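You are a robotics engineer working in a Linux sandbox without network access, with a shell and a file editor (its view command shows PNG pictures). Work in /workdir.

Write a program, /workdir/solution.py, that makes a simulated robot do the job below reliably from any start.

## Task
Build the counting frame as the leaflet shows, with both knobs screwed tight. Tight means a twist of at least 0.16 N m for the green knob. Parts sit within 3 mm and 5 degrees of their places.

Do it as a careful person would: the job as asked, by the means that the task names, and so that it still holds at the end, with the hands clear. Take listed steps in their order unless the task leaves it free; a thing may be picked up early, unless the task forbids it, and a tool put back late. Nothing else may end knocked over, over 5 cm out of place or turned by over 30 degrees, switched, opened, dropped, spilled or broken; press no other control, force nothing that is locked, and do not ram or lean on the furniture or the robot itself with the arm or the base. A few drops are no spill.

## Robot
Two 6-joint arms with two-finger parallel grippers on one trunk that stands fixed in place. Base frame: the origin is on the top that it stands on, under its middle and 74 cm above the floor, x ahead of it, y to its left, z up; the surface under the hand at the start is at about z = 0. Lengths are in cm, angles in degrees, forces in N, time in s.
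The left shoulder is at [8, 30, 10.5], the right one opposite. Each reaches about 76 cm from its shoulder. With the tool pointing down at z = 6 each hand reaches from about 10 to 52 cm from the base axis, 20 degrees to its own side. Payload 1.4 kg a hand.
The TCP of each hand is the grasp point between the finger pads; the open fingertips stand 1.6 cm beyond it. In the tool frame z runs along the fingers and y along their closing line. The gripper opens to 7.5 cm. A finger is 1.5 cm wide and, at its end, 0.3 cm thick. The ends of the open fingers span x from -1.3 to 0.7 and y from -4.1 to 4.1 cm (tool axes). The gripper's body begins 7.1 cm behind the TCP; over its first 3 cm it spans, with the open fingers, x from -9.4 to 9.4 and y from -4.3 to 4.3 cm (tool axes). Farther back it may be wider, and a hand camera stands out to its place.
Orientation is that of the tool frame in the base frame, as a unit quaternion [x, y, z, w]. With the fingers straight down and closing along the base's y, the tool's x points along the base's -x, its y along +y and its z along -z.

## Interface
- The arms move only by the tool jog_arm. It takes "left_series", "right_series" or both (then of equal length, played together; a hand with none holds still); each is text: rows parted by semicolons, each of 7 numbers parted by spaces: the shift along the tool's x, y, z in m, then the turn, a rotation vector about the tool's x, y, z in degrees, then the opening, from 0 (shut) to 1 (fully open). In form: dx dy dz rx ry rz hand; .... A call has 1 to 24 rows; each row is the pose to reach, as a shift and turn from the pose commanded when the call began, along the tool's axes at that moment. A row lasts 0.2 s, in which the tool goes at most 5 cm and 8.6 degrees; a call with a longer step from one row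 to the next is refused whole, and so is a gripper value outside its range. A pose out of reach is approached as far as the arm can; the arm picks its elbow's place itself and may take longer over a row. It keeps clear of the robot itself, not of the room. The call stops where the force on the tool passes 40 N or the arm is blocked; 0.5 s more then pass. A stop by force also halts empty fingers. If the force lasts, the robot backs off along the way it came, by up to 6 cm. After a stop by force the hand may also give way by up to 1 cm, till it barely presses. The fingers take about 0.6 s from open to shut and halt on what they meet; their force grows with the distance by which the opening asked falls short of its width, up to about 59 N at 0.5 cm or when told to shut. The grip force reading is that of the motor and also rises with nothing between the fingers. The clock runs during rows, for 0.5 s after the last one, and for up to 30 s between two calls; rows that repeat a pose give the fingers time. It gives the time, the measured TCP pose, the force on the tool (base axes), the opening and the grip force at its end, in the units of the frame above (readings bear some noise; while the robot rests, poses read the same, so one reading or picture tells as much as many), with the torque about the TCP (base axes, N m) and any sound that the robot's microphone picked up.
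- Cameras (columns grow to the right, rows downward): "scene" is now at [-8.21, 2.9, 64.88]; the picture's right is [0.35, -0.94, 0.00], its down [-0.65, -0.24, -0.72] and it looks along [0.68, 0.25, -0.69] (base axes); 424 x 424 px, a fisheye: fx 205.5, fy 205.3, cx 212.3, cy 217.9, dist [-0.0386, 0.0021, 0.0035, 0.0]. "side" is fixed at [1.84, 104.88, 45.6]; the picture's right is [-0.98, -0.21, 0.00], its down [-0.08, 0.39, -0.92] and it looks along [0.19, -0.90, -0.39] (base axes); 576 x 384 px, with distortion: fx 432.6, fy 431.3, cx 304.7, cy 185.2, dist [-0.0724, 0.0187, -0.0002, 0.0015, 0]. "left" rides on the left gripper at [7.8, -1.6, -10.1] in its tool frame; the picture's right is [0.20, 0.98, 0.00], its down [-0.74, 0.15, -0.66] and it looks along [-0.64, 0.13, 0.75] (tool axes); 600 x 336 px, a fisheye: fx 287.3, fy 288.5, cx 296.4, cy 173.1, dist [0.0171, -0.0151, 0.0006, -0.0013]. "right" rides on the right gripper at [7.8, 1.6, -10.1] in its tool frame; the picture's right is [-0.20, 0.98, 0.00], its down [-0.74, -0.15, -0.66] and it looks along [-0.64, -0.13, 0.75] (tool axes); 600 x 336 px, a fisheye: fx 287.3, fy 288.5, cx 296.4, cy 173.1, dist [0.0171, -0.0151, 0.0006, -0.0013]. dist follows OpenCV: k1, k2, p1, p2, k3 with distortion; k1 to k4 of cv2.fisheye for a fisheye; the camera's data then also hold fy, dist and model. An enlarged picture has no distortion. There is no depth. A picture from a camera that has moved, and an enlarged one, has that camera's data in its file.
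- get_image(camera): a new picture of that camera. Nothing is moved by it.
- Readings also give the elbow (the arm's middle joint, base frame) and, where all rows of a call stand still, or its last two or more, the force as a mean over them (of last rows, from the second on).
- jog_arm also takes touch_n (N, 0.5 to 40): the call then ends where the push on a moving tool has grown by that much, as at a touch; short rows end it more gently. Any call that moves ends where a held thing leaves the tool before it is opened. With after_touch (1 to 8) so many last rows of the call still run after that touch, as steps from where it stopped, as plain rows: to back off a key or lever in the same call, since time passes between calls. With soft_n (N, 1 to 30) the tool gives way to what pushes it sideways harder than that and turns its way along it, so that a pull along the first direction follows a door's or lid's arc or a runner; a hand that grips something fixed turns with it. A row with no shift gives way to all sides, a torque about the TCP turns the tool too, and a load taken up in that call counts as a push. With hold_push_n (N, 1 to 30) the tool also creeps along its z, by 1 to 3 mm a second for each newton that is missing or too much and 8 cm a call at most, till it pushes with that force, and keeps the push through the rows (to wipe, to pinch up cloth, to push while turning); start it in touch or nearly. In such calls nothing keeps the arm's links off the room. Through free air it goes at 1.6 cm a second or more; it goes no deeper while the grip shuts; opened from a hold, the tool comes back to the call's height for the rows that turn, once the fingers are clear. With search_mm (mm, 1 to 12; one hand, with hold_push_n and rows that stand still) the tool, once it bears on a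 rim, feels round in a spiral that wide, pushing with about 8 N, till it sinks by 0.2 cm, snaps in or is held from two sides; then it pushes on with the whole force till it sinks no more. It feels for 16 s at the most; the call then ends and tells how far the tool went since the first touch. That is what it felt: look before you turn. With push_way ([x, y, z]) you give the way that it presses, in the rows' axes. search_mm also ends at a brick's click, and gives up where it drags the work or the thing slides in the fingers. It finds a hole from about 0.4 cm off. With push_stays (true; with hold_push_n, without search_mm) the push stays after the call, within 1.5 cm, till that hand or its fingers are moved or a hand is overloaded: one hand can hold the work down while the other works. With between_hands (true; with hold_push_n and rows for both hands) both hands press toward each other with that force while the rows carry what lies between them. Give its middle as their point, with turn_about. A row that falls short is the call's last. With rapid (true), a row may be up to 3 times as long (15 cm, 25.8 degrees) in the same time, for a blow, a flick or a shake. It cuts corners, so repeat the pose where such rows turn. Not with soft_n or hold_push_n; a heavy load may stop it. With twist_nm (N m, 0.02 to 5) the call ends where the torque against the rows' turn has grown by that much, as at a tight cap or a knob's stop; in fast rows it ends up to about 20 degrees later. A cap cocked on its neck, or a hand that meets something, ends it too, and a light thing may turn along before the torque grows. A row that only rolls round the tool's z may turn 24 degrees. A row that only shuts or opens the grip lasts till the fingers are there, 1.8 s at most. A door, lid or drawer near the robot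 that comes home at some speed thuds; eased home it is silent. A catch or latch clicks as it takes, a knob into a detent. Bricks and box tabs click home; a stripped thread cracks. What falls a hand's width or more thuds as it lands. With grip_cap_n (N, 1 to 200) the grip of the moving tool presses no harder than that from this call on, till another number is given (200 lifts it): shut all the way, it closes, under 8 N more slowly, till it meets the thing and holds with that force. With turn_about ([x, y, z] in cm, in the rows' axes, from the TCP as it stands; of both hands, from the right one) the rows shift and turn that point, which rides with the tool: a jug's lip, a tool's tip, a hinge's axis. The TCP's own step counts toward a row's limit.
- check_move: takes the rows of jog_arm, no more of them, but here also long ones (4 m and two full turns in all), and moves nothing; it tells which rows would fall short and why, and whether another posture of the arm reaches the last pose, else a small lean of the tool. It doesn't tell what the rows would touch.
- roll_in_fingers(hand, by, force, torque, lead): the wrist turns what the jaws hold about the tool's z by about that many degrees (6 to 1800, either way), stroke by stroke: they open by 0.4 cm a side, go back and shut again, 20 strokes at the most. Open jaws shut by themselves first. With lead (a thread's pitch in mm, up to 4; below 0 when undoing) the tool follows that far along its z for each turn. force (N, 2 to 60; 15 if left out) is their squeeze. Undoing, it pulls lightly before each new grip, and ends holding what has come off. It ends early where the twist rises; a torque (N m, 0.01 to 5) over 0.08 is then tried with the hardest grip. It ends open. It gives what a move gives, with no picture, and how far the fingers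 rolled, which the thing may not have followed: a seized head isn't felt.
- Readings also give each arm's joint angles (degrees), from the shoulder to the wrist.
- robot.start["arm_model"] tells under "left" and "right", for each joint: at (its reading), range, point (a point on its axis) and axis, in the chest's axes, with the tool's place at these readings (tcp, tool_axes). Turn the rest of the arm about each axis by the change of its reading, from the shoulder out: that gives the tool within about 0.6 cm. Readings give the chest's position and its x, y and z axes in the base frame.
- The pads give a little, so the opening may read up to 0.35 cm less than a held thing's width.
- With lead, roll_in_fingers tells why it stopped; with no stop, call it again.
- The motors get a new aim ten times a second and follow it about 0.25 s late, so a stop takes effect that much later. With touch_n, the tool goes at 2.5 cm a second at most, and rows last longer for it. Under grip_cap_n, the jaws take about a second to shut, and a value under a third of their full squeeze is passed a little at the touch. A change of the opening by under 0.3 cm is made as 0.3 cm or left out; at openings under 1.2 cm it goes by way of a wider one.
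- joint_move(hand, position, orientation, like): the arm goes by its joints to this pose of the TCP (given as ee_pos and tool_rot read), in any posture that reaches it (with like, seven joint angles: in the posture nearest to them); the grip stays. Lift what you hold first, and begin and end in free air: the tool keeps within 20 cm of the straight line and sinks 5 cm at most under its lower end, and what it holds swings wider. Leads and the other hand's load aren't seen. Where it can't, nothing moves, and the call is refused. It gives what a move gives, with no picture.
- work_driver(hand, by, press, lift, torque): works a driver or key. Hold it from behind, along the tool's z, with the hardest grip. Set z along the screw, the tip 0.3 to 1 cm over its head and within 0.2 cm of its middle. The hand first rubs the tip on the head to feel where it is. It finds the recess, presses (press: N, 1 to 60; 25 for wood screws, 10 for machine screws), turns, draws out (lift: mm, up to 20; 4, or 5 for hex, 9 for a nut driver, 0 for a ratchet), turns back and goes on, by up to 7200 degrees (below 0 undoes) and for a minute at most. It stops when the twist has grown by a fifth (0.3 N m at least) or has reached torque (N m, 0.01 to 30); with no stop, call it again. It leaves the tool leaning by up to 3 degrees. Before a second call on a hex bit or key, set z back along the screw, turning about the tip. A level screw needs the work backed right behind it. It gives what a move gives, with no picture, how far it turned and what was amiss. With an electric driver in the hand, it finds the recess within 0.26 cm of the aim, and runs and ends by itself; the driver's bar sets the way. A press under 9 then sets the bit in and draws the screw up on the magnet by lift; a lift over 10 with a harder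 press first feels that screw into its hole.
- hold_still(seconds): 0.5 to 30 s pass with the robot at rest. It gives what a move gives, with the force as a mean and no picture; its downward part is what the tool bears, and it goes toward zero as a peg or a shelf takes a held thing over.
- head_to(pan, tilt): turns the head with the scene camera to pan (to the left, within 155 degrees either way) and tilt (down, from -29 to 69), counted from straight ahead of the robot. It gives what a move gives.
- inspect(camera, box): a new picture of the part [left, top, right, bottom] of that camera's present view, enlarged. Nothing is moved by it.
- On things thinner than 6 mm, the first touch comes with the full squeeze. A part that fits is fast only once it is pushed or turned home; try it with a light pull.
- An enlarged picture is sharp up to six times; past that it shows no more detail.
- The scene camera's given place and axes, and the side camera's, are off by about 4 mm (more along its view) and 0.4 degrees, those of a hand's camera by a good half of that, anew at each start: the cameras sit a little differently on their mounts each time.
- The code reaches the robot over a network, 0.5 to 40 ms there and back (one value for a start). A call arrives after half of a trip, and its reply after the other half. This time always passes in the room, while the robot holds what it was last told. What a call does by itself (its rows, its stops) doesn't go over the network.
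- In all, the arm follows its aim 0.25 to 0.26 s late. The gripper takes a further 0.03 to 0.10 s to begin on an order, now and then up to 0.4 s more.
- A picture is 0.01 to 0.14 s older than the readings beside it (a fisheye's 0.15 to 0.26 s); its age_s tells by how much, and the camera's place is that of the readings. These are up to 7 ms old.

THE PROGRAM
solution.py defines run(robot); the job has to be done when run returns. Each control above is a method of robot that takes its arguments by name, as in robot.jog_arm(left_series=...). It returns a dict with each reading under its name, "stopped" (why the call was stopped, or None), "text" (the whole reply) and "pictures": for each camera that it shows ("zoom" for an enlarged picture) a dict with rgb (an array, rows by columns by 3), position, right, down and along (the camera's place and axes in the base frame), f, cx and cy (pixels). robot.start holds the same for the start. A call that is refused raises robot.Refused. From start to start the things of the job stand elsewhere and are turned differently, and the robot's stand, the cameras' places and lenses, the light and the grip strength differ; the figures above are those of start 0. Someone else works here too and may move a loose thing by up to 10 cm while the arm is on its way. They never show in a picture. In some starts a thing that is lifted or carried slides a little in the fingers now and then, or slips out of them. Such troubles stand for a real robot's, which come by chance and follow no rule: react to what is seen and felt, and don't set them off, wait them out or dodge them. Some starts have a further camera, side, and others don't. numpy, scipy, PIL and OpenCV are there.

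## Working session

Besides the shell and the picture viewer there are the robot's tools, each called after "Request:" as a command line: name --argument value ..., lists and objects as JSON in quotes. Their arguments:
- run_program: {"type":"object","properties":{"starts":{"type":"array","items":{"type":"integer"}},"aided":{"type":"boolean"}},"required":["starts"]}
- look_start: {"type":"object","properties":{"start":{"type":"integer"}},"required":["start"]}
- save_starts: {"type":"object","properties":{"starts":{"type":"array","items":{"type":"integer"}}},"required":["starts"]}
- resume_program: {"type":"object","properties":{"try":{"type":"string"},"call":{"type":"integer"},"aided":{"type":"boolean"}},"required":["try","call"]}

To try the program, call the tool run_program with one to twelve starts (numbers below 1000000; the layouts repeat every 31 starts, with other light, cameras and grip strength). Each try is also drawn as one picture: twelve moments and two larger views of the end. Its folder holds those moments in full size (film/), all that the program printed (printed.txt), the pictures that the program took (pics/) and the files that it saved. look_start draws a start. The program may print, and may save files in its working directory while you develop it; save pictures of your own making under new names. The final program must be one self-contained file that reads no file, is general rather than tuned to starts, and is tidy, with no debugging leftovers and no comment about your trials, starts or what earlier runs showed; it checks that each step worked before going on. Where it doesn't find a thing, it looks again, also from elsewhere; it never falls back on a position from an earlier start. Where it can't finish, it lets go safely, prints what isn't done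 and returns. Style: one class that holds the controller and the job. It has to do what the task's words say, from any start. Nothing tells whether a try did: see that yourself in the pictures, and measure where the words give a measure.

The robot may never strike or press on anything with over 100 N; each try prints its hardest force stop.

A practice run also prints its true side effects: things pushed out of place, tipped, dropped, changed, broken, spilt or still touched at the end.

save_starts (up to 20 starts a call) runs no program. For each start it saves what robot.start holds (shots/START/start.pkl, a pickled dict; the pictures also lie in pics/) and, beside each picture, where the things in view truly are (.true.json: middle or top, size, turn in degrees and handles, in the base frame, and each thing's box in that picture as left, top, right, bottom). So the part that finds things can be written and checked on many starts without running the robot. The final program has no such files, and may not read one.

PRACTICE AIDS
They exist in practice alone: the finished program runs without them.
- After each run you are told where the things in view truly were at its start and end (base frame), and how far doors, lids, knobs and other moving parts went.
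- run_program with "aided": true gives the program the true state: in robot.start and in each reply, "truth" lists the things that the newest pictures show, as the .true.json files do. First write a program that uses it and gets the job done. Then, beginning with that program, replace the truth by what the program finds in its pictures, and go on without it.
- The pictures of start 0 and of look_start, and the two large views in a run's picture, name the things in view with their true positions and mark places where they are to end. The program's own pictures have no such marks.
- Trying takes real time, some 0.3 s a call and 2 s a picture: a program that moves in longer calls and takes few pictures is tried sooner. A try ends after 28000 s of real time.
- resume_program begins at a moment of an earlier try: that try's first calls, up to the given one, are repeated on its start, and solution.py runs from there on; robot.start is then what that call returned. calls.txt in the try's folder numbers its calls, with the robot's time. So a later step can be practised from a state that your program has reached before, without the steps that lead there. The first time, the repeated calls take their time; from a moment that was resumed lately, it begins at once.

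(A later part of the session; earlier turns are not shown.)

```bash
cd /workdir; cat src/a_head.py
```

```text
"""Builds the counting frame: three rods, nine beads, the top rail and two knobs.

One Kalman filter holds the poses of all parts together with the errors of the
arms and cameras. It is fed with the parts' outlines as the cameras see them,
and every grip and fit is steered by it.

Lengths are in cm, angles in degrees, and poses are 4 x 4 matrices.
"""
from itertools import permutations, product

import cv2
import numpy as np
from scipy.sparse.csgraph import shortest_path
from scipy.spatial import ConvexHull
from scipy.spatial.transform import Rotation

HANDS = ('left', 'right')
JOINTS = [0, 1, 3, 4, 5, 6]             # the entries of a joint reading that move
UP = np.array([0.0, 0.0, 1.0])
FULL_OPENING = 7.5
SHOULDER = np.eye(6)[1]                 # the joint that lifts and lowers the whole arm
JOINT_MARGIN = np.array([4, 4, 4, 3.5, 8, 4])
SEAT = np.array([-0.25, 0.0, 0.9])      # where on the pads a part is held, in the tool's frame
PLAY = np.array([0.2, 0.15, 0.12, 0.15, 0.2, 0.25])     # by which a joint may differ from its reading from move to move
STIFFNESS = np.array([80, 80, 80, 10, 10, 10])          # of the joints, in N m to the radian
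DELAY = np.array([0, 0, 0, 0.42, 0.42, 0.42])           # the rows by which the wrist's joints follow later than the others
FREE = np.inf
PARKED = np.array([-140.0, 15, 62, 80, 90, 0])          # swung back, out of the head's view of the table
WAITING = np.array([-65.0, 0, 62, 84, 90, 0])           # swung aside with a part, but still over the table
LOOKOUTS = np.array([[-70, -25, 35, 45, 60, -105], [70, 35, 95, 76, 120, 105]])       # the range of postures to look from
SLIDE = np.array([0.4, 0.03, 0.4, 0.5, 4, 0.5])     # by which a part may slide and turn between the pads
NUDGE = np.array([1.2, 1.2, 0, 0, 0, 4])            # by which a thing may have been pushed and still be followed
CREEP = [0.1, 0.1, 0, 0, 0, 0.4]        # by which the base moves as it is worked on
LIFT = 3.2                              # by which a part is lifted clear of where it stood
HOVER = 1.8                             # the height over its mate to which a part is brought
BODY_BALLS = 19                         # of the balls that cover a hand, the first so many cover all but its fingers
CHART_STEP = 0.25                       # cm to a pixel on a plan of the table
MAST = np.array([(-0.6 - 0.13 * z, 0, z, 3.4) for z in range(11, 50, 3)])      # as balls

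# The parts. The base's x runs from the "2" hole to the "4" hole, with the digits on its -y side.
PLATE_TOP = 2.8
HOLE_FLOOR = 0.7
POST_X = 9.8
POST_TOP = 15.8
STUD_TOP = 18.6
ROD_LENGTH = 16.0
HOLDER_PITCH = 4.5
HOLDER_FLOOR = 0.5
HOLDER_TOP = 2.5
TRAY_FLOOR = 0.5
BEAD_HEIGHT = 2.6
BEAD_RADIUS = 1.6
THREADED = 1.7                          # how far a bead is led down its rod
RAIL_HEIGHT = 1.7
KNOB_HEIGHT = 2.4
FRAME_WEIGHT = 4.5                      # N
THREAD_PITCH = 0.1
THREAD_ANGLE = 2160                     # through which a knob turns from its first thread to its seat
TIGHT = 0.26                            # N m over the idle reading: the task's 0.16, with a margin
KNOB_SEATED = POST_TOP + RAIL_HEIGHT + KNOB_HEIGHT / 2
KNOB_STARTED = KNOB_SEATED + THREAD_PITCH * THREAD_ANGLE / 360
ROWS = (('red', 2, -5.0), ('yellow', 3, 0.0), ('blue', 4, 5.0))     # colour, beads, x of the hole
COLOURS = ('red', 'yellow', 'blue')
LACQUERS = COLOURS + ('green',)
PLACES = ([('rod', x, HOLE_FLOOR) for _, _, x in ROWS]               # kind, x and z, in the leaflet's order
          + [(colour, x, PLATE_TOP + (i + 0.5) * BEAD_HEIGHT) for colour, count, x in ROWS for i in range(count)]
          + [('rail', 0.0, POST_TOP)] + [('knob', x, KNOB_STARTED) for x in (-POST_X, POST_X)])


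def unit(v):
    v = np.asarray(v, float)
    return v / (np.linalg.norm(v, axis=-1, keepdims=True) + 1e-12)


def turn(vector):
    """The rotation matrix of a rotation vector."""
    return Rotation.from_rotvec(vector, degrees=True).as_matrix()


def turn_vector(matrix):
    return Rotation.from_matrix(matrix).as_rotvec(degrees=True)


def pose(position=(0, 0, 0), rotation=np.eye(3)):
    position, rotation = np.asarray(position, float), np.asarray(rotation, float)
    result = np.zeros(np.broadcast_shapes(position.shape[:-1], rotation.shape[:-2]) + (4, 4))
    result[..., :3, :3], result[..., :3, 3], result[..., 3, 3] = rotation, position, 1
    return result


def upright(position, yaw=0.0):
    return pose(position, turn(np.multiply.outer(yaw, UP)))


def inverse(frame):
    return np.linalg.inv(frame)


def carry(frame, points):
    """Points of a frame (or of each of several frames), given in its parent's."""
    points = np.asarray(points, float)
    origin = frame[..., :3, 3] if points.ndim == 1 else frame[..., None, :3, 3]
    return points @ np.swapaxes(frame[..., :3, :3], -1, -2) + origin


def heading(vector):
    return np.degrees(np.arctan2(vector[..., 1], vector[..., 0]))


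def lean(frame):
    """The angle between a frame's z and the vertical."""
    return np.degrees(np.arccos(np.clip(frame[2, 2], -1, 1)))


def twists(frame):
    """The twists, as columns, of unit shifts along and unit turns about a frame's axes."""
    axes = frame[:3, :3]
    rate = np.radians(axes)
    return np.block([[axes, np.cross(frame[:3, 3], rate.T).T], [np.zeros((3, 3)), rate]])


def tool_rotation(azimuth, tilt):
    """Fingers down, then tilted outward toward the azimuth; they close on a level line."""
    azimuth, tilt = np.broadcast_arrays(azimuth, tilt)
    angles = np.stack([azimuth, -tilt], -1)
    return Rotation.from_euler('ZY', angles, degrees=True).as_matrix() @ np.diag([-1.0, 1.0, -1.0])


def solid(points, paint=None):
    """A convex solid. One with a paint is tracked by its outline; a flat one is a face of another, or a hole's mouth."""
    points = np.array(points, float)
    planes = np.unique(ConvexHull(points).equations.round(4), axis=0)
    low, high = points.min(0), points.max(0)
    return dict(points=points, planes=planes, paint=paint, middle=(low + high) / 2, half=(high - low) / 2,
                flat=high[2] - low[2] < 0.05)


def block(half_x, half_y, foot, top, paint=None):
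    return solid([(x, y, z) for x in (-half_x, half_x) for y in (-half_y, half_y) for z in (foot, top)], paint)


def lathe(profile, paint=None, x=0.0, sides=24):
    """A turned solid from its (radius, z) profile."""
    angles = np.linspace(0, 2 * np.pi, sides, endpoint=False)
    scale = 1 + (np.pi / sides) ** 2 / 3
    return solid([(x + scale * r * np.cos(a), scale * r * np.sin(a), z) for r, z in profile for a in angles], paint)


def finger(side):
    """A finger as two convex pieces, with its pad in the plane y = 0."""
    cuts = ((1.6, -0.65, 0.45, 0.0, 0.28), (-1.3, -2.9, 0.7, 0.04, 0.65),
            (-4.3, -5.2, 0.93, 0.1, 1.9), (-7.0, -7.3, 1.1, 0.15, 2.4))     # z, x range, y range
    rings = [[(x, side * y, z) for x in (x0, x1) for y in (y0, y1)] for z, x0, x1, y0, y1 in cuts]
    return [solid(rings[0] + rings[1], 'dark'), solid(rings[1] + rings[2] + rings[3])]


def bead(paint):
    angles = np.linspace(-1, 1, 13) * np.arcsin(BEAD_HEIGHT / 2 / BEAD_RADIUS)
    return [lathe(BEAD_RADIUS * np.column_stack([np.cos(angles), np.sin(angles)]), paint)]


SHAPES = {
    'base': [block(11.8, 4.0, foot, PLATE_TOP, 'wood') for foot in (0, PLATE_TOP - 0.02)]
    + [lathe([(0.9, PLATE_TOP), (0.9, POST_TOP - 0.12), (0.78, POST_TOP)], 'wood', x) for x in (-POST_X, POST_X)]
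    + [lathe([(0.29, POST_TOP), (0.29, STUD_TOP - 0.08), (0.22, STUD_TOP)], 'steel', x) for x in (-POST_X, POST_X)]
    + [lathe([(0.55, PLATE_TOP - 0.12), (0.55, PLATE_TOP - 0.1)], 'hole', x) for _, _, x in ROWS],
    'rod': [lathe([(0.35, 0), (0.5, 0.15), (0.5, ROD_LENGTH - 0.15), (0.35, ROD_LENGTH)], 'wood')],
    'standing rod': [lathe([(0.5, HOLDER_TOP - HOLDER_FLOOR + 0.1), (0.5, ROD_LENGTH - 0.15), (0.35, ROD_LENGTH)], 'wood')],
    'rail': [block(11.8, 1.6, foot, RAIL_HEIGHT, 'wood') for foot in (0, RAIL_HEIGHT - 0.02)]
    + [lathe([(0.36, RAIL_HEIGHT - 0.12), (0.36, RAIL_HEIGHT - 0.1)], 'hole', x) for x in (-POST_X, POST_X)],
    'knob': [lathe([(0.88, -1.2), (1.25, -0.72), (1.37, 0.2), (1.23, 0.78), (0.77, 1.16), (0.3, 1.22)], 'green')],
    'red': bead('red'), 'yellow': bead('yellow'), 'blue': bead('blue'),
    'holder': [block(7.0, 3.3, 0, HOLDER_TOP)],
    'tray': [block(11.25, 11.25, 0, TRAY_FLOOR)],
    'leaflet': [block(1.0, 22.0, 0, 31)],
    'finger+': finger(1), 'finger-': finger(-1),
    'palm': [solid([(x, y, z) for x in (-9, 0) for y in (-4.5, 4.5) for z in (-10, -6.9)])],
    'footing': [block(4.9, 4.9, 0, 9.2)]        # the room that the mast's foot and the arms' feet claim
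    + [solid([(x, side * y, z) for x in (1.5, 10.4) for y in (18, 42) for z in (0, 6.7)]) for side in (-1, 1)],
    'mount': [],
}


def lattice(xs, ys, zs):
    return np.array([(x, y, z) for x in xs for y in ys for z in zs], float)


def circle(radius, z, count):
    angles = np.linspace(0, 2 * np.pi, count, endpoint=False)
    return np.column_stack([radius * np.cos(angles), radius * np.sin(angles), np.full(count, z)])


def pattern(paint, rest, yaws, least, spread, inside, *outside):
    """What a thing looks like at rest on the table: points that show its paint, and points round it that do not.

    A find counts from the least fit on, and has the given spread.
    """
    outside = np.vstack(outside)
    weights = np.append(np.full(len(inside), 1 / len(inside)), np.full(len(outside), -1 / len(outside)))
    return dict(paint=paint, rest=rest, yaws=yaws, least=least, spread=spread,
                points=np.vstack([inside, outside]), weights=weights)


def ball_pattern(paint, radius, height):
    return pattern(paint, pose(height * UP), [0], 0.5, [1, 1, 0, 0, 0, 0],
                   np.vstack([circle(0.75 * radius, height, 12), circle(0.45 * radius, height, 6)]),
                   circle(1.7 * radius, height, 12))


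def base_pattern(*fitted):
    return pattern('wood', pose(), range(0, 180, 4), 0.3, [1, 1, 0, 0, 0, 3],
                   np.vstack([lattice(LENGTHWISE, [-3.5, 0, 3.5], [1.4]), lattice([-POST_X, POST_X], [0], [8, 11, 14]), *fitted]),
                   lattice(LENGTHWISE, [-5.8, 5.8], [1.4]), lattice([-13.6, 13.6], [-3, -1, 1, 3], [1.4]))


LEAFLET_REST = pose(rotation=turn([0, 30, 0]))
LENGTHWISE = np.linspace(-11, 11, 9)
PATTERNS = {
    'leaflet': pattern('white', LEAFLET_REST, range(-60, 61, 4), 0.6, [0] * 6,
                       carry(LEAFLET_REST, np.vstack([lattice([0], np.linspace(-20, 20, 9), [0.7, 2]), lattice([0], [-20.5, 20.5], [4, 7, 10, 13])])),
                       lattice([-1.5], np.linspace(-20, 20, 9), [0]), carry(LEAFLET_REST, lattice([0], [-23, 23], [1, 4, 7, 10]))),
    'base': base_pattern(), 'frame': base_pattern(lattice(LENGTHWISE, [-1, 0, 1], [POST_TOP + RAIL_HEIGHT])),
    'rail': pattern('wood', pose(), range(0, 180, 3), 0.7, [1, 1, 0, 0, 0, 3], lattice(LENGTHWISE, [-1.2, 1.2], [0.85]),
                    lattice(LENGTHWISE, [-2.9, 2.9], [0.85]), lattice([-13.1, 13.1], [-1, 0, 1], [0.85])),
    'rod': pattern('wood', pose(HOLDER_FLOOR * UP), range(0, 360, 30), 0.75, [1, 1, 0, 2, 2, 0],
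                   np.linspace([0, -0.2, 3.2], [0, 0.2, 15.8], 12),
                   lattice([0], [-1.4, 1.4], [4, 7, 10, 13, 16]), lattice([0], [0], [0, 0.8, 17.7, 18.5])),
    'knob': ball_pattern('green', 1.3, KNOB_HEIGHT / 2),
    **{colour: ball_pattern(colour, BEAD_RADIUS, TRAY_FLOOR + BEAD_HEIGHT / 2) for colour in COLOURS},
}
STOCK = {'leaflet': 1, 'base': 1, 'rail': 1, 'rod': 3, **{colour: count for colour, count, _ in ROWS}, 'knob': 2}


def grips(*holds):
    """Tool poses in a part's frame, each from the x and z of the spot held and the tool's tilt."""
    xs, zs, tilts = np.array(holds, float).T
    return pose(np.column_stack([xs, 0 * xs, zs]), tool_rotation(0, tilts)) @ pose(-SEAT)


# How each kind of part is handled: its width in the fingers, the opening to come with, the depth to which it is led in,
# its play on the base, the turns about its z that leave it the same, and the grips to choose from.
BALL_TILTS = (-35, -27, -15, 0, 8, 14, 20, 27, 35, 43)
HANDLING = {
    'base': dict(width=1.7, opening=4.0, spins=[0], grips=np.vstack([
        upright([x, 0, 0], azimuth) @ grips((0, 12.5, 14), (0, 12.5, 26))
        for x in (-POST_X, POST_X) for azimuth in range(0, 360, 20)])),
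    'rod': dict(width=0.9, opening=3.0, depth=PLATE_TOP - HOLE_FLOOR, play=[0.03, 0.03, 0.03, 0.7, 0.7, 0],
                spins=range(0, 360, 15),
                grips=grips((0, 14, 14), (0, 12.5, 8), (0, 12.5, 14), (0, 12.5, 20), (0, 11, 26), (0, 14, 26), (0, 12.5, 35))),
    'rail': dict(width=3.1, opening=5.2, depth=STUD_TOP - POST_TOP, play=[0.03, 0.03, 0.05, 0, 0, 0.2], spins=[0, 180],
                 grips=grips(*[(x, 1.3, tilt) for x in (0, -5, 5) for tilt in (14, 20, 27, 35, 43)])),
    'knob': dict(width=2.65, opening=4.6, play=[0.02, 0.02, 0.1, 0, 0, 0], spins=range(0, 360, 6),
                 grips=grips(*[(0, 0.2, tilt) for tilt in BALL_TILTS])),
    **{colour: dict(width=3.05, opening=4.8, depth=THREADED, play=[0.1, 0.1, 0.05, 0, 0, 0], spins=range(0, 360, 15),
                    grips=grips(*[(0, 0, tilt) for tilt in BALL_TILTS])) for colour in COLOURS},
}
```

```bash
cd /workdir; cat src/c_motion.py src/g_survey.py
```

```text
    # ---- Motion --------------------------------------------------------------------------

    def read_pose(self, hand):
        return pose(self.reading[hand + '_ee_pos'], Rotation.from_quat(self.reading[hand + '_tool_rot']).as_matrix())

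    def width(self, hand):
        return self.reading[hand + '_gripper_width']

    def take_reading(self, reply, moved=None):
        self.reading = reply
        for hand, arm in self.arms.items():
            # The TCP is read more finely than the joints, so it sets their last digit.
            coarse = np.array(reply[hand + '_joint angles'])[JOINTS]
            position = reply[hand + '_ee_pos']
            angles = self.motor_angles(hand, pose(position, self.motor_pose(hand, coarse)[:3, :3]), coarse)
            if hand == moved:
                # A joint that has moved has taken up its play anew.
                kept = 0.94 * np.exp(-np.abs(angles - arm['angles']) / 8)
                slot = self.slots[hand, 'play']
                self.cov[slot, :] *= kept[:, None]
                self.cov[:, slot] *= kept
                self.cov[slot, slot] += PLAY ** 2 * (1 - kept ** 2)
                arm['play'] = arm['play'] * kept
            arm['angles'] = angles
            for kind, side in (('finger+', 0.5), ('finger-', -0.5)):
                self.things[f'{hand} {kind}']['pose'] = pose([0, side * self.width(hand), 0])

    def send(self, hand, commands, rest=1, **options):
        """Plays commanded tool poses as rows. Tells whether the robot's own body has left room for them."""
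        arm, poses = self.arms[hand], []
        for goal in commands:
            last = poses[-1] if poses else arm['command']
            step = inverse(last) @ goal
            shift, vector = step[:3, 3], turn_vector(step[:3, :3])
            count = int(max(np.linalg.norm(shift) / 4.8, np.linalg.norm(vector) / 8.3)) + 1
            poses += [last @ pose(shift * i / count, turn(vector * i / count)) for i in range(1, count + 1)]
        poses += [poses[-1]] * rest
        while poses:
            steps = inverse(arm['command']) @ np.array(poses[:24])
            vectors = turn_vector(steps[:, :3, :3])
            count = int(np.argmax(np.append(np.linalg.norm(vectors, axis=1) > 150, True)))
            rows = np.column_stack([steps[:, :3, 3] / 100, vectors, np.full(len(steps), arm['opening'] / FULL_OPENING)])
            text = '; '.join(' '.join(f'{value:.6f}' for value in row) for row in rows[:count])
            reply = self.robot.jog_arm(**{hand + '_series': text}, **options)
            self.take_reading(reply, hand)
            arm['command'], poses = poses[count - 1], poses[count:]
            cut_short = reply['stopped'] or 'out of reach' in reply['text']
            for each in HANDS if reply['stopped'] else [hand] * cut_short:
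                self.halt(each)
            self.check_load(hand)
            if cut_short and "robot's body" in reply['text']:
                return False
            if reply['stopped'] or cut_short and poses:
                raise RuntimeError(f'the {hand} hand was stopped')
        return True

    def halt(self, hand):
        """Commands the pose that the hand has. Rows count from that pose, and a stop leaves it in doubt for both."""
        self.arms[hand].update(command=self.read_pose(hand), way=np.zeros(6))
        position, orientation, angles = (self.reading[f'{hand}_{key}'] for key in ('ee_pos', 'tool_rot', 'joint angles'))
        self.take_reading(self.robot.joint_move(hand=hand, position=position, orientation=orientation, like=angles), hand)

    def check_load(self, hand):
        name = self.arms[hand]['held']
        if name and self.width(hand) < 0.6 * HANDLING[self.things[name]['kind']]['width']:
            self.release(hand)
            raise RuntimeError(f'the {name} has slipped out of the {hand} hand')

    def friction(self, hand, angles, push=0):
        """By how much each joint trails its command, and how far it gives under the arm's weight and a downward push."""
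        links = self.chain(hand, angles)
        axes, points = self.joint_axes(hand, links)
        reach = ((points[2] + points[3]) / 2 - points[1]) @ np.cross(axes[1], UP)
        torques = -push * np.cross(axes, carry(links[5] @ self.arms[hand]['tool'], SEAT) - points)[:, 2] / 100
        return (np.array([0.41, 0.43 + 0.042 * abs(reach), 0.94, 0.93, 0.82, 0.76]),
                np.array([0, -0.01 * reach, -0.2, 0, -0.05, 0]) + self.arms[hand]['trim'] + np.degrees(torques / STIFFNESS))

    def follow(self, hand, path, ease=False, push=0, **options):
        """Moves through true joint angles, pushing down with a force; each command leads its joint by its lag."""
        arm = self.arms[hand]
        path = np.vstack([arm['angles'], np.reshape(path, (-1, 6)) - arm['bias'] - arm['play']])
        if ease:
            path = np.vstack([path[:-1], path[-2] + np.outer([0.5, 0.8, 0.95, 1], path[-1] - path[-2])])
        mark, commands = arm['angles'].copy(), []
        for angles in path[1:]:
            moved = np.abs(angles - mark) > 0.15
            arm['way'], mark = np.where(moved, np.sign(angles - mark), arm['way']), np.where(moved, angles, mark)
            lag, sag = self.friction(hand, angles, push)
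            commands.append(angles + sag + arm['way'] * lag)
        steps = np.diff(np.vstack([path, path[-1]]), axis=0)
        commands = np.vstack([commands + DELAY * (steps[:-1] + steps[1:]) / 2, commands[-1]])
        commands = np.clip(commands, arm['low'] - JOINT_MARGIN + 0.5, arm['high'] + JOINT_MARGIN - 0.5)
        if not self.send(hand, self.motor_pose(hand, commands), 0, **options):
            arm['snags'].append(self.motor_pose(hand, path[-1]))
            raise RuntimeError(f"the {hand} hand has come too near the robot's body")

    def levers(self, hand, point):
        """How far a point that the hand carries goes for a degree of each joint."""
        axes, points = self.joint_axes(hand, self.chain(hand, self.true_angles(hand)))
        return np.radians(np.cross(axes, point - points))

    def astray(self, hand, posture, points):
        """How far carried points are off the arc on which the shoulder takes them to a posture."""
        error = (posture - self.true_angles(hand)) * (1 - SHOULDER)
        return max(np.linalg.norm(np.cross(error @ levers, unit(levers[1])))
                   for levers in (self.levers(hand, point) for point in points))

    def settle(self, hand, posture, points, within):
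        """Rocks all joints but the shoulder into a posture with a dying swing, which friction cannot hold up."""
        arm = self.arms[hand]
        levers = self.levers(hand, np.mean(points, axis=0))
        signs = np.array([1, 0, 1, -1, -np.sign(levers[0] @ levers[4]), 1])
        swing = np.append(np.linspace(3.2, 0.9, 12) * (-1.0) ** np.arange(12), 0)
        start = arm['angles']
        for _ in range(4):
            if self.astray(hand, posture, points) < within and not arm['way'].any():
                break
            wanted = np.where(SHOULDER, start, posture - arm['bias'] - arm['play'])
            lag, sag = self.friction(hand, wanted)
            arm['way'] = np.zeros(6)
            if not self.send(hand, self.motor_pose(hand, wanted + sag + np.outer(swing, signs * lag)), 0):
                self.follow(hand, wanted + arm['bias'] + arm['play'], ease=True)       # there is no room to swing
                break
            arm['trim'] = np.clip(arm['trim'] + 0.6 * (wanted - arm['angles']) * (1 - SHOULDER), -0.5, 0.5)

    def nod(self, hand, angle):
        """Turns the shoulder alone to a true angle. Returns how far short of it the TCP has stopped, downward."""
        arm = self.arms[hand]
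        command = self.motor_angles(hand, arm['command'], arm['angles'])
        change = angle - self.true_angles(hand)[1]
        lag, sag = self.friction(hand, arm['angles'])
        lever = np.linalg.norm(self.levers(hand, self.where(hand)[:3, 3])[1])
        commands = np.tile(command, (int(abs(change) * lever / 0.4) + 1, 1))
        commands[:, 1] = arm['angles'][1] + sag[1] + np.sign(change) * lag[1] + np.linspace(0, change, len(commands) + 1)[1:]
        self.send(hand, self.motor_pose(hand, commands))
        return (angle - self.true_angles(hand)[1]) * lever

    def line(self, hand, goal, step):
        """True joint angles along the straight way from here to a tool pose."""
        start = self.where(hand)
        shift, vector = goal[:3, 3] - start[:3, 3], turn_vector(goal[:3, :3] @ start[:3, :3].T)
        count = int(max(np.linalg.norm(shift) / step, np.linalg.norm(vector) / (3 * step))) + 1
        part = np.arange(1, count + 1)[:, None] / count
        poses = pose(start[:3, 3] + part * shift, turn(part * vector) @ start[:3, :3])
        path, margins = self.solve(hand, poses, self.true_angles(hand))
        if margins.min() < -2.5:
            raise RuntimeError(f'the {hand} hand cannot reach {goal[:3, 3].round(1)}')
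        return path

    def glide(self, hand, goal, step=0.8):
        self.follow(hand, self.line(hand, goal, step))

    def set_opening(self, hand, opening):
        self.arms[hand]['opening'] = opening
        self.send(hand, [self.arms[hand]['command']], 0)

    # ---- Finding the things --------------------------------------------------------------

    def chart(self, views):
        """Pieces views from one place together into a plan of the table's plane, with a map for each paint."""
        camera = self.where(views[0]['eye'] + ' eye')
        xs, ys = np.meshgrid(np.arange(-12, 80, CHART_STEP), np.arange(-78, 86, CHART_STEP))
        points = np.dstack([xs, ys, np.zeros_like(xs)])
        ahead = unit(points - camera[:3, 3]) @ camera[:3, 2] > 0.45
        paints = {pattern['paint']: np.zeros(xs.shape, np.float32) for pattern in PATTERNS.values()}
        for view in sorted(views, key=lambda view: view['focal'][0]):
            pixels = self.project(view, camera, points)
            seen = ahead & np.all((pixels > 1) & (pixels < view['size'] - 2), axis=2)
            for paint, image in paints.items():
                image[seen] = self.sample(self.paint_map(view, paint), pixels)[seen]
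        return dict(views=views, eye=camera[:3, 3], corner=points[0, 0, :2], paints=paints,
                    screened=np.zeros(xs.shape, np.float32))

    @staticmethod
    def on_chart(chart, points):
        """The pixels of a chart at which points appear."""
        eye = chart['eye']
        scale = eye[2] / np.maximum(eye[2] - points[:, 2:], 1)
        return (eye[:2] + scale * (points[:, :2] - eye[:2]) - chart['corner']) / CHART_STEP

    def blank_out(self, chart, name):
        """Marks what a thing covers on a chart as neither here nor there.

        Things may reach up in front of the leaflet, so it only rules out the places that it screens.
        """
        for part in SHAPES[self.things[name]['kind']]:
            grown = part['middle'] + (part['points'] - part['middle']) * (1 + 0.3 / part['half'])
            hull = cv2.convexHull(self.on_chart(chart, carry(self.where(name), grown)).round().astype(np.int32))
            covered = cv2.fillConvexPoly(np.zeros(chart['paints']['wood'].shape, np.uint8), hull, 1) > 0
            if name == 'leaflet':
                chart['screened'][covered] = 1
            else:
                for image in chart['paints'].values():
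                    image[covered] = np.minimum(image[covered], 0.2)

    def match(self, chart, pattern):
        """The pose on the table at which a pattern fits a chart best, and how well it fits, up to 1."""
        corner, step, size = np.array([-4.0, -60.0, 0]), 0.4, (160, 325)

        def total(image, points, weights):
            origins = self.on_chart(chart, points)
            scales = self.on_chart(chart, points + [step, 0, 0])[:, 0] - origins[:, 0]
            return sum(weight * cv2.warpAffine(image, np.array([[k, 0, u], [0, k, v]]), size,
                                               flags=cv2.INTER_LINEAR | cv2.WARP_INVERSE_MAP)
                       for weight, k, (u, v) in zip(np.float32(weights), scales, origins))

        best, screened = (-1.0, None), total(chart['screened'], corner[None] + UP, [1])
        for yaw in pattern['yaws']:
            points = carry(upright(corner, yaw), pattern['points'])
            score = total(chart['paints'][pattern['paint']], points, pattern['weights']) - screened
            _, _, _, cell = cv2.minMaxLoc(cv2.GaussianBlur(score, (0, 0), 0.7))
            if score[cell[::-1]] > best[0]:
                best = (float(score[cell[::-1]]), upright(corner + step * np.append(cell, 0), yaw) @ pattern['rest'])
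        return best

    def wanting(self):
        """The kinds of which some have not been found."""
        return [kind for kind, count in STOCK.items() if len(self.named(kind)) < count or kind in self.adrift]

    def find_one(self, chart, kind):
        """Enters a thing of a kind in the filter, if a chart shows one. Returns the names entered."""
        pattern, name, before = PATTERNS[kind], self.spare_name(kind), self.snapshot()
        fit, frame = self.match(chart, pattern)
        if fit < pattern['least']:
            return []
        self.put(name, kind, frame, pattern['spread'])
        view = max(chart['views'], key=lambda view: (len(self.outline(view, [name])['points']), view['focal'][0]))
        support, frame = self.track(view, [name]).get(name, (0, 0)), self.where(name)
        self.restore(before)
        if self.belief(*support) < 0.25:
            return []
        self.put(name, kind, frame, pattern['spread'])
        return [name]

    def find_base(self, chart):
        """Tries the base where it last stood and where a chart shows its like. Returns the names entered."""
        matches = [self.match(chart, PATTERNS[kind]) for kind in ['base'] + ['frame'] * len(self.fitted('rail'))]
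        frames = [frame for fit, frame in matches if fit > PATTERNS['base']['least']]
        if 'base' in self.things:
            last = self.where('base')
            frames = [last] + [frame @ upright([0, 0, 0], 180 * (frame[:3, 0] @ last[:3, 0] < 0)) for frame in frames]
        before, best, seen = self.snapshot(), (0.35, None), []
        for frame in frames:
            if any(np.abs(frame - other).max() < 1.5 for other in seen):
                continue
            self.put('base', 'base', frame, PATTERNS['base']['spread'])
            view = self.picture('scene', self.corners('base'))
            support = self.track(view)
            seen.append(self.where('base'))
            if self.belief(*support.get('base', (0, 0))) > best[0]:
                best = (self.belief(*support['base']), (view, support, self.snapshot()))
            self.restore(before)
        if best[1] is None:
            return []
        view, support, after = best[1]
        self.restore(after)
        self.adrift.discard('base')
        self.read_base(view, support)
        return ['base'] + self.fitted()

    def find_things(self, views):
        """Enters in the filter those of the wanting things that some views from one place show."""
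        chart = self.chart(views)
        for name, thing in self.things.items():
            if thing['kind'] in STOCK and not {name, thing['parent']} & self.adrift:
                self.blank_out(chart, name)
        for kind in STOCK:
            while kind in self.wanting():
                found = self.find_base(chart) if kind == 'base' else self.find_one(chart, kind)
                if not found:
                    break
                for name in found:
                    self.blank_out(chart, name)
        for view in views:
            self.track(view)

    def vantage(self, hand, points):
        """A posture, high over the table, from which a hand's camera looks well down on most of some points."""
        def worth(camera):
            pixels = self.project(self.lenses[hand], camera, points) / self.lenses[hand]['size']
            seen = np.all((pixels > 0.08) & (pixels < [0.92, 0.6]), axis=1)
            return np.mean(seen * (1 + unit(camera[:3, 3] - points)[:, 2]))

        postures = self.random.uniform(*LOOKOUTS, (1000, 6))
        tools = self.tool_pose(hand, postures)
        usable = (tools[:, 2, 3] > 24) & (self.clearance(hand, postures) > 3)
        return postures[np.argmax(usable * [worth(camera) for camera in tools @ self.things[hand + ' eye']['pose']])]

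    def gauge(self, hand):
        """Learns an arm's errors from views of the base, which cannot be taken for anything else."""
        slot = self.slots[hand, 'bias']
        for _ in range(3):
            if self.cov[slot, slot].max() < 1.5 ** 2:
                break
            self.travel(hand, self.vantage(hand, carry(self.where('base'), lattice(LENGTHWISE, [-4, 4], [0, 4, 16]))))
            view, before = self.picture(hand), self.snapshot()
            if self.belief(*self.track(view).get('base', (0, 0))) < 0.45:
                self.restore(before)
        self.park(hand)

    def survey(self):
        """With the arms out of the way, finds anew all that stands on the table; with a part in hand, just the base.

        What the head does not find is looked for with the hands' cameras.
        """
        for hand in HANDS:
            self.park(hand)
        for name in self.named(*HANDLING):
            if name != 'base' and self.things[name]['parent'] is None and not self.carrying():
                del self.things[name]
        self.adrift = {'base'} & set(self.things)
        self.turn_head([35, 5, 0])
        tiles = [lattice([x - 15, x + 15], [y - 21, y + 21], [0]) for x in (17, 43) for y in (-35, 5, 45)]
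        self.find_things([self.picture('scene')] + [self.picture('scene', tile) for tile in tiles])
        self.place_stands()
        free = [hand for hand in HANDS if not self.arms[hand]['held']]
        for hand in free if 'base' not in self.wanting() else ():
            self.gauge(hand)
        for y, hand in product((0, 25, 45), free):
            if set(self.wanting()) <= {'leaflet'}:
                break
            side = np.sign(self.arms[hand]['points'][0, 1])
            self.travel(hand, self.vantage(hand, lattice(range(15, 50, 8), side * y + np.arange(-20, 21, 8), [0, 12])))
            self.look(hand)
            self.find_things([self.picture(hand)])
            self.place_stands()
            self.park(hand)
        if 'base' in self.wanting():
            raise RuntimeError('the base was not found')

    def place_stands(self):
        """Puts the rods' holder and the beads' tray under their parts, unless they stand there already."""
        for stand, kinds in (('holder', ['rod']), ('tray', COLOURS)):
            points = np.array([self.where(name)[:3, 3] for name in self.named(*kinds) if not self.things[name]['parent']])
            if stand not in self.things and len(points) > 0.8 * sum(STOCK[kind] for kind in kinds):
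                middle, sides, yaw = cv2.minAreaRect(points[:, :2].astype(np.float32))
                self.things[stand] = dict(kind=stand, parent=None, pose=upright([*middle, 0], yaw + 90 * (sides[0] < sides[1])))

    def read_base(self, view, support):
        """Finds out from a tracked view which parts are on the base, and which way round it stands."""
        for name in self.fitted():
            if self.belief(*support.get(name, (0, 0))) < 0.18:
                del self.things[name]
        if not self.fitted():
            self.read_digits(view)
        for kind, x, z in self.vacant():
            if kind not in self.wanting():
                break
            name = self.spare_name(kind)
            self.put_on_base(name, kind, x, z)
            if not self.shows(view, name):
                del self.things[name]
                break
        for kind, x, _ in self.vacant():
            if kind == 'knob':
                self.turned[x] = 0
                self.tight.discard(x)

    def read_digits(self, view):
        """Turns the base's frame so that the digits are on its -y side."""
        camera, solids, inks = self.where('scene eye'), self.placed_solids(), []
        for side in (-1, 1):
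            patches = [lattice(x + np.linspace(-0.6, 0.6, 9), side * np.linspace(2.1, 3.3, 9), [PLATE_TOP + 0.1]) for _, _, x in ROWS]
            points = carry(self.where('base'), np.vstack(patches))
            points = points[~self.hidden(camera[:3, 3], points + 0.2 * UP, solids, -1)]
            levels = self.sample(view['level'], self.project(view, camera, points)[None])
            inks.append(np.percentile(levels, 75) - np.percentile(levels, 8))
        if inks[1] > inks[0]:
            half_turn = upright([0, 0, 0], 180)
            self.things['base']['pose'] = self.things['base']['pose'] @ half_turn
            signs = np.ones(len(self.cov))
            signs[self.slots['base']] = [-1, -1, 1, -1, -1, 1]
            self.cov = self.cov * np.outer(signs, signs)
```

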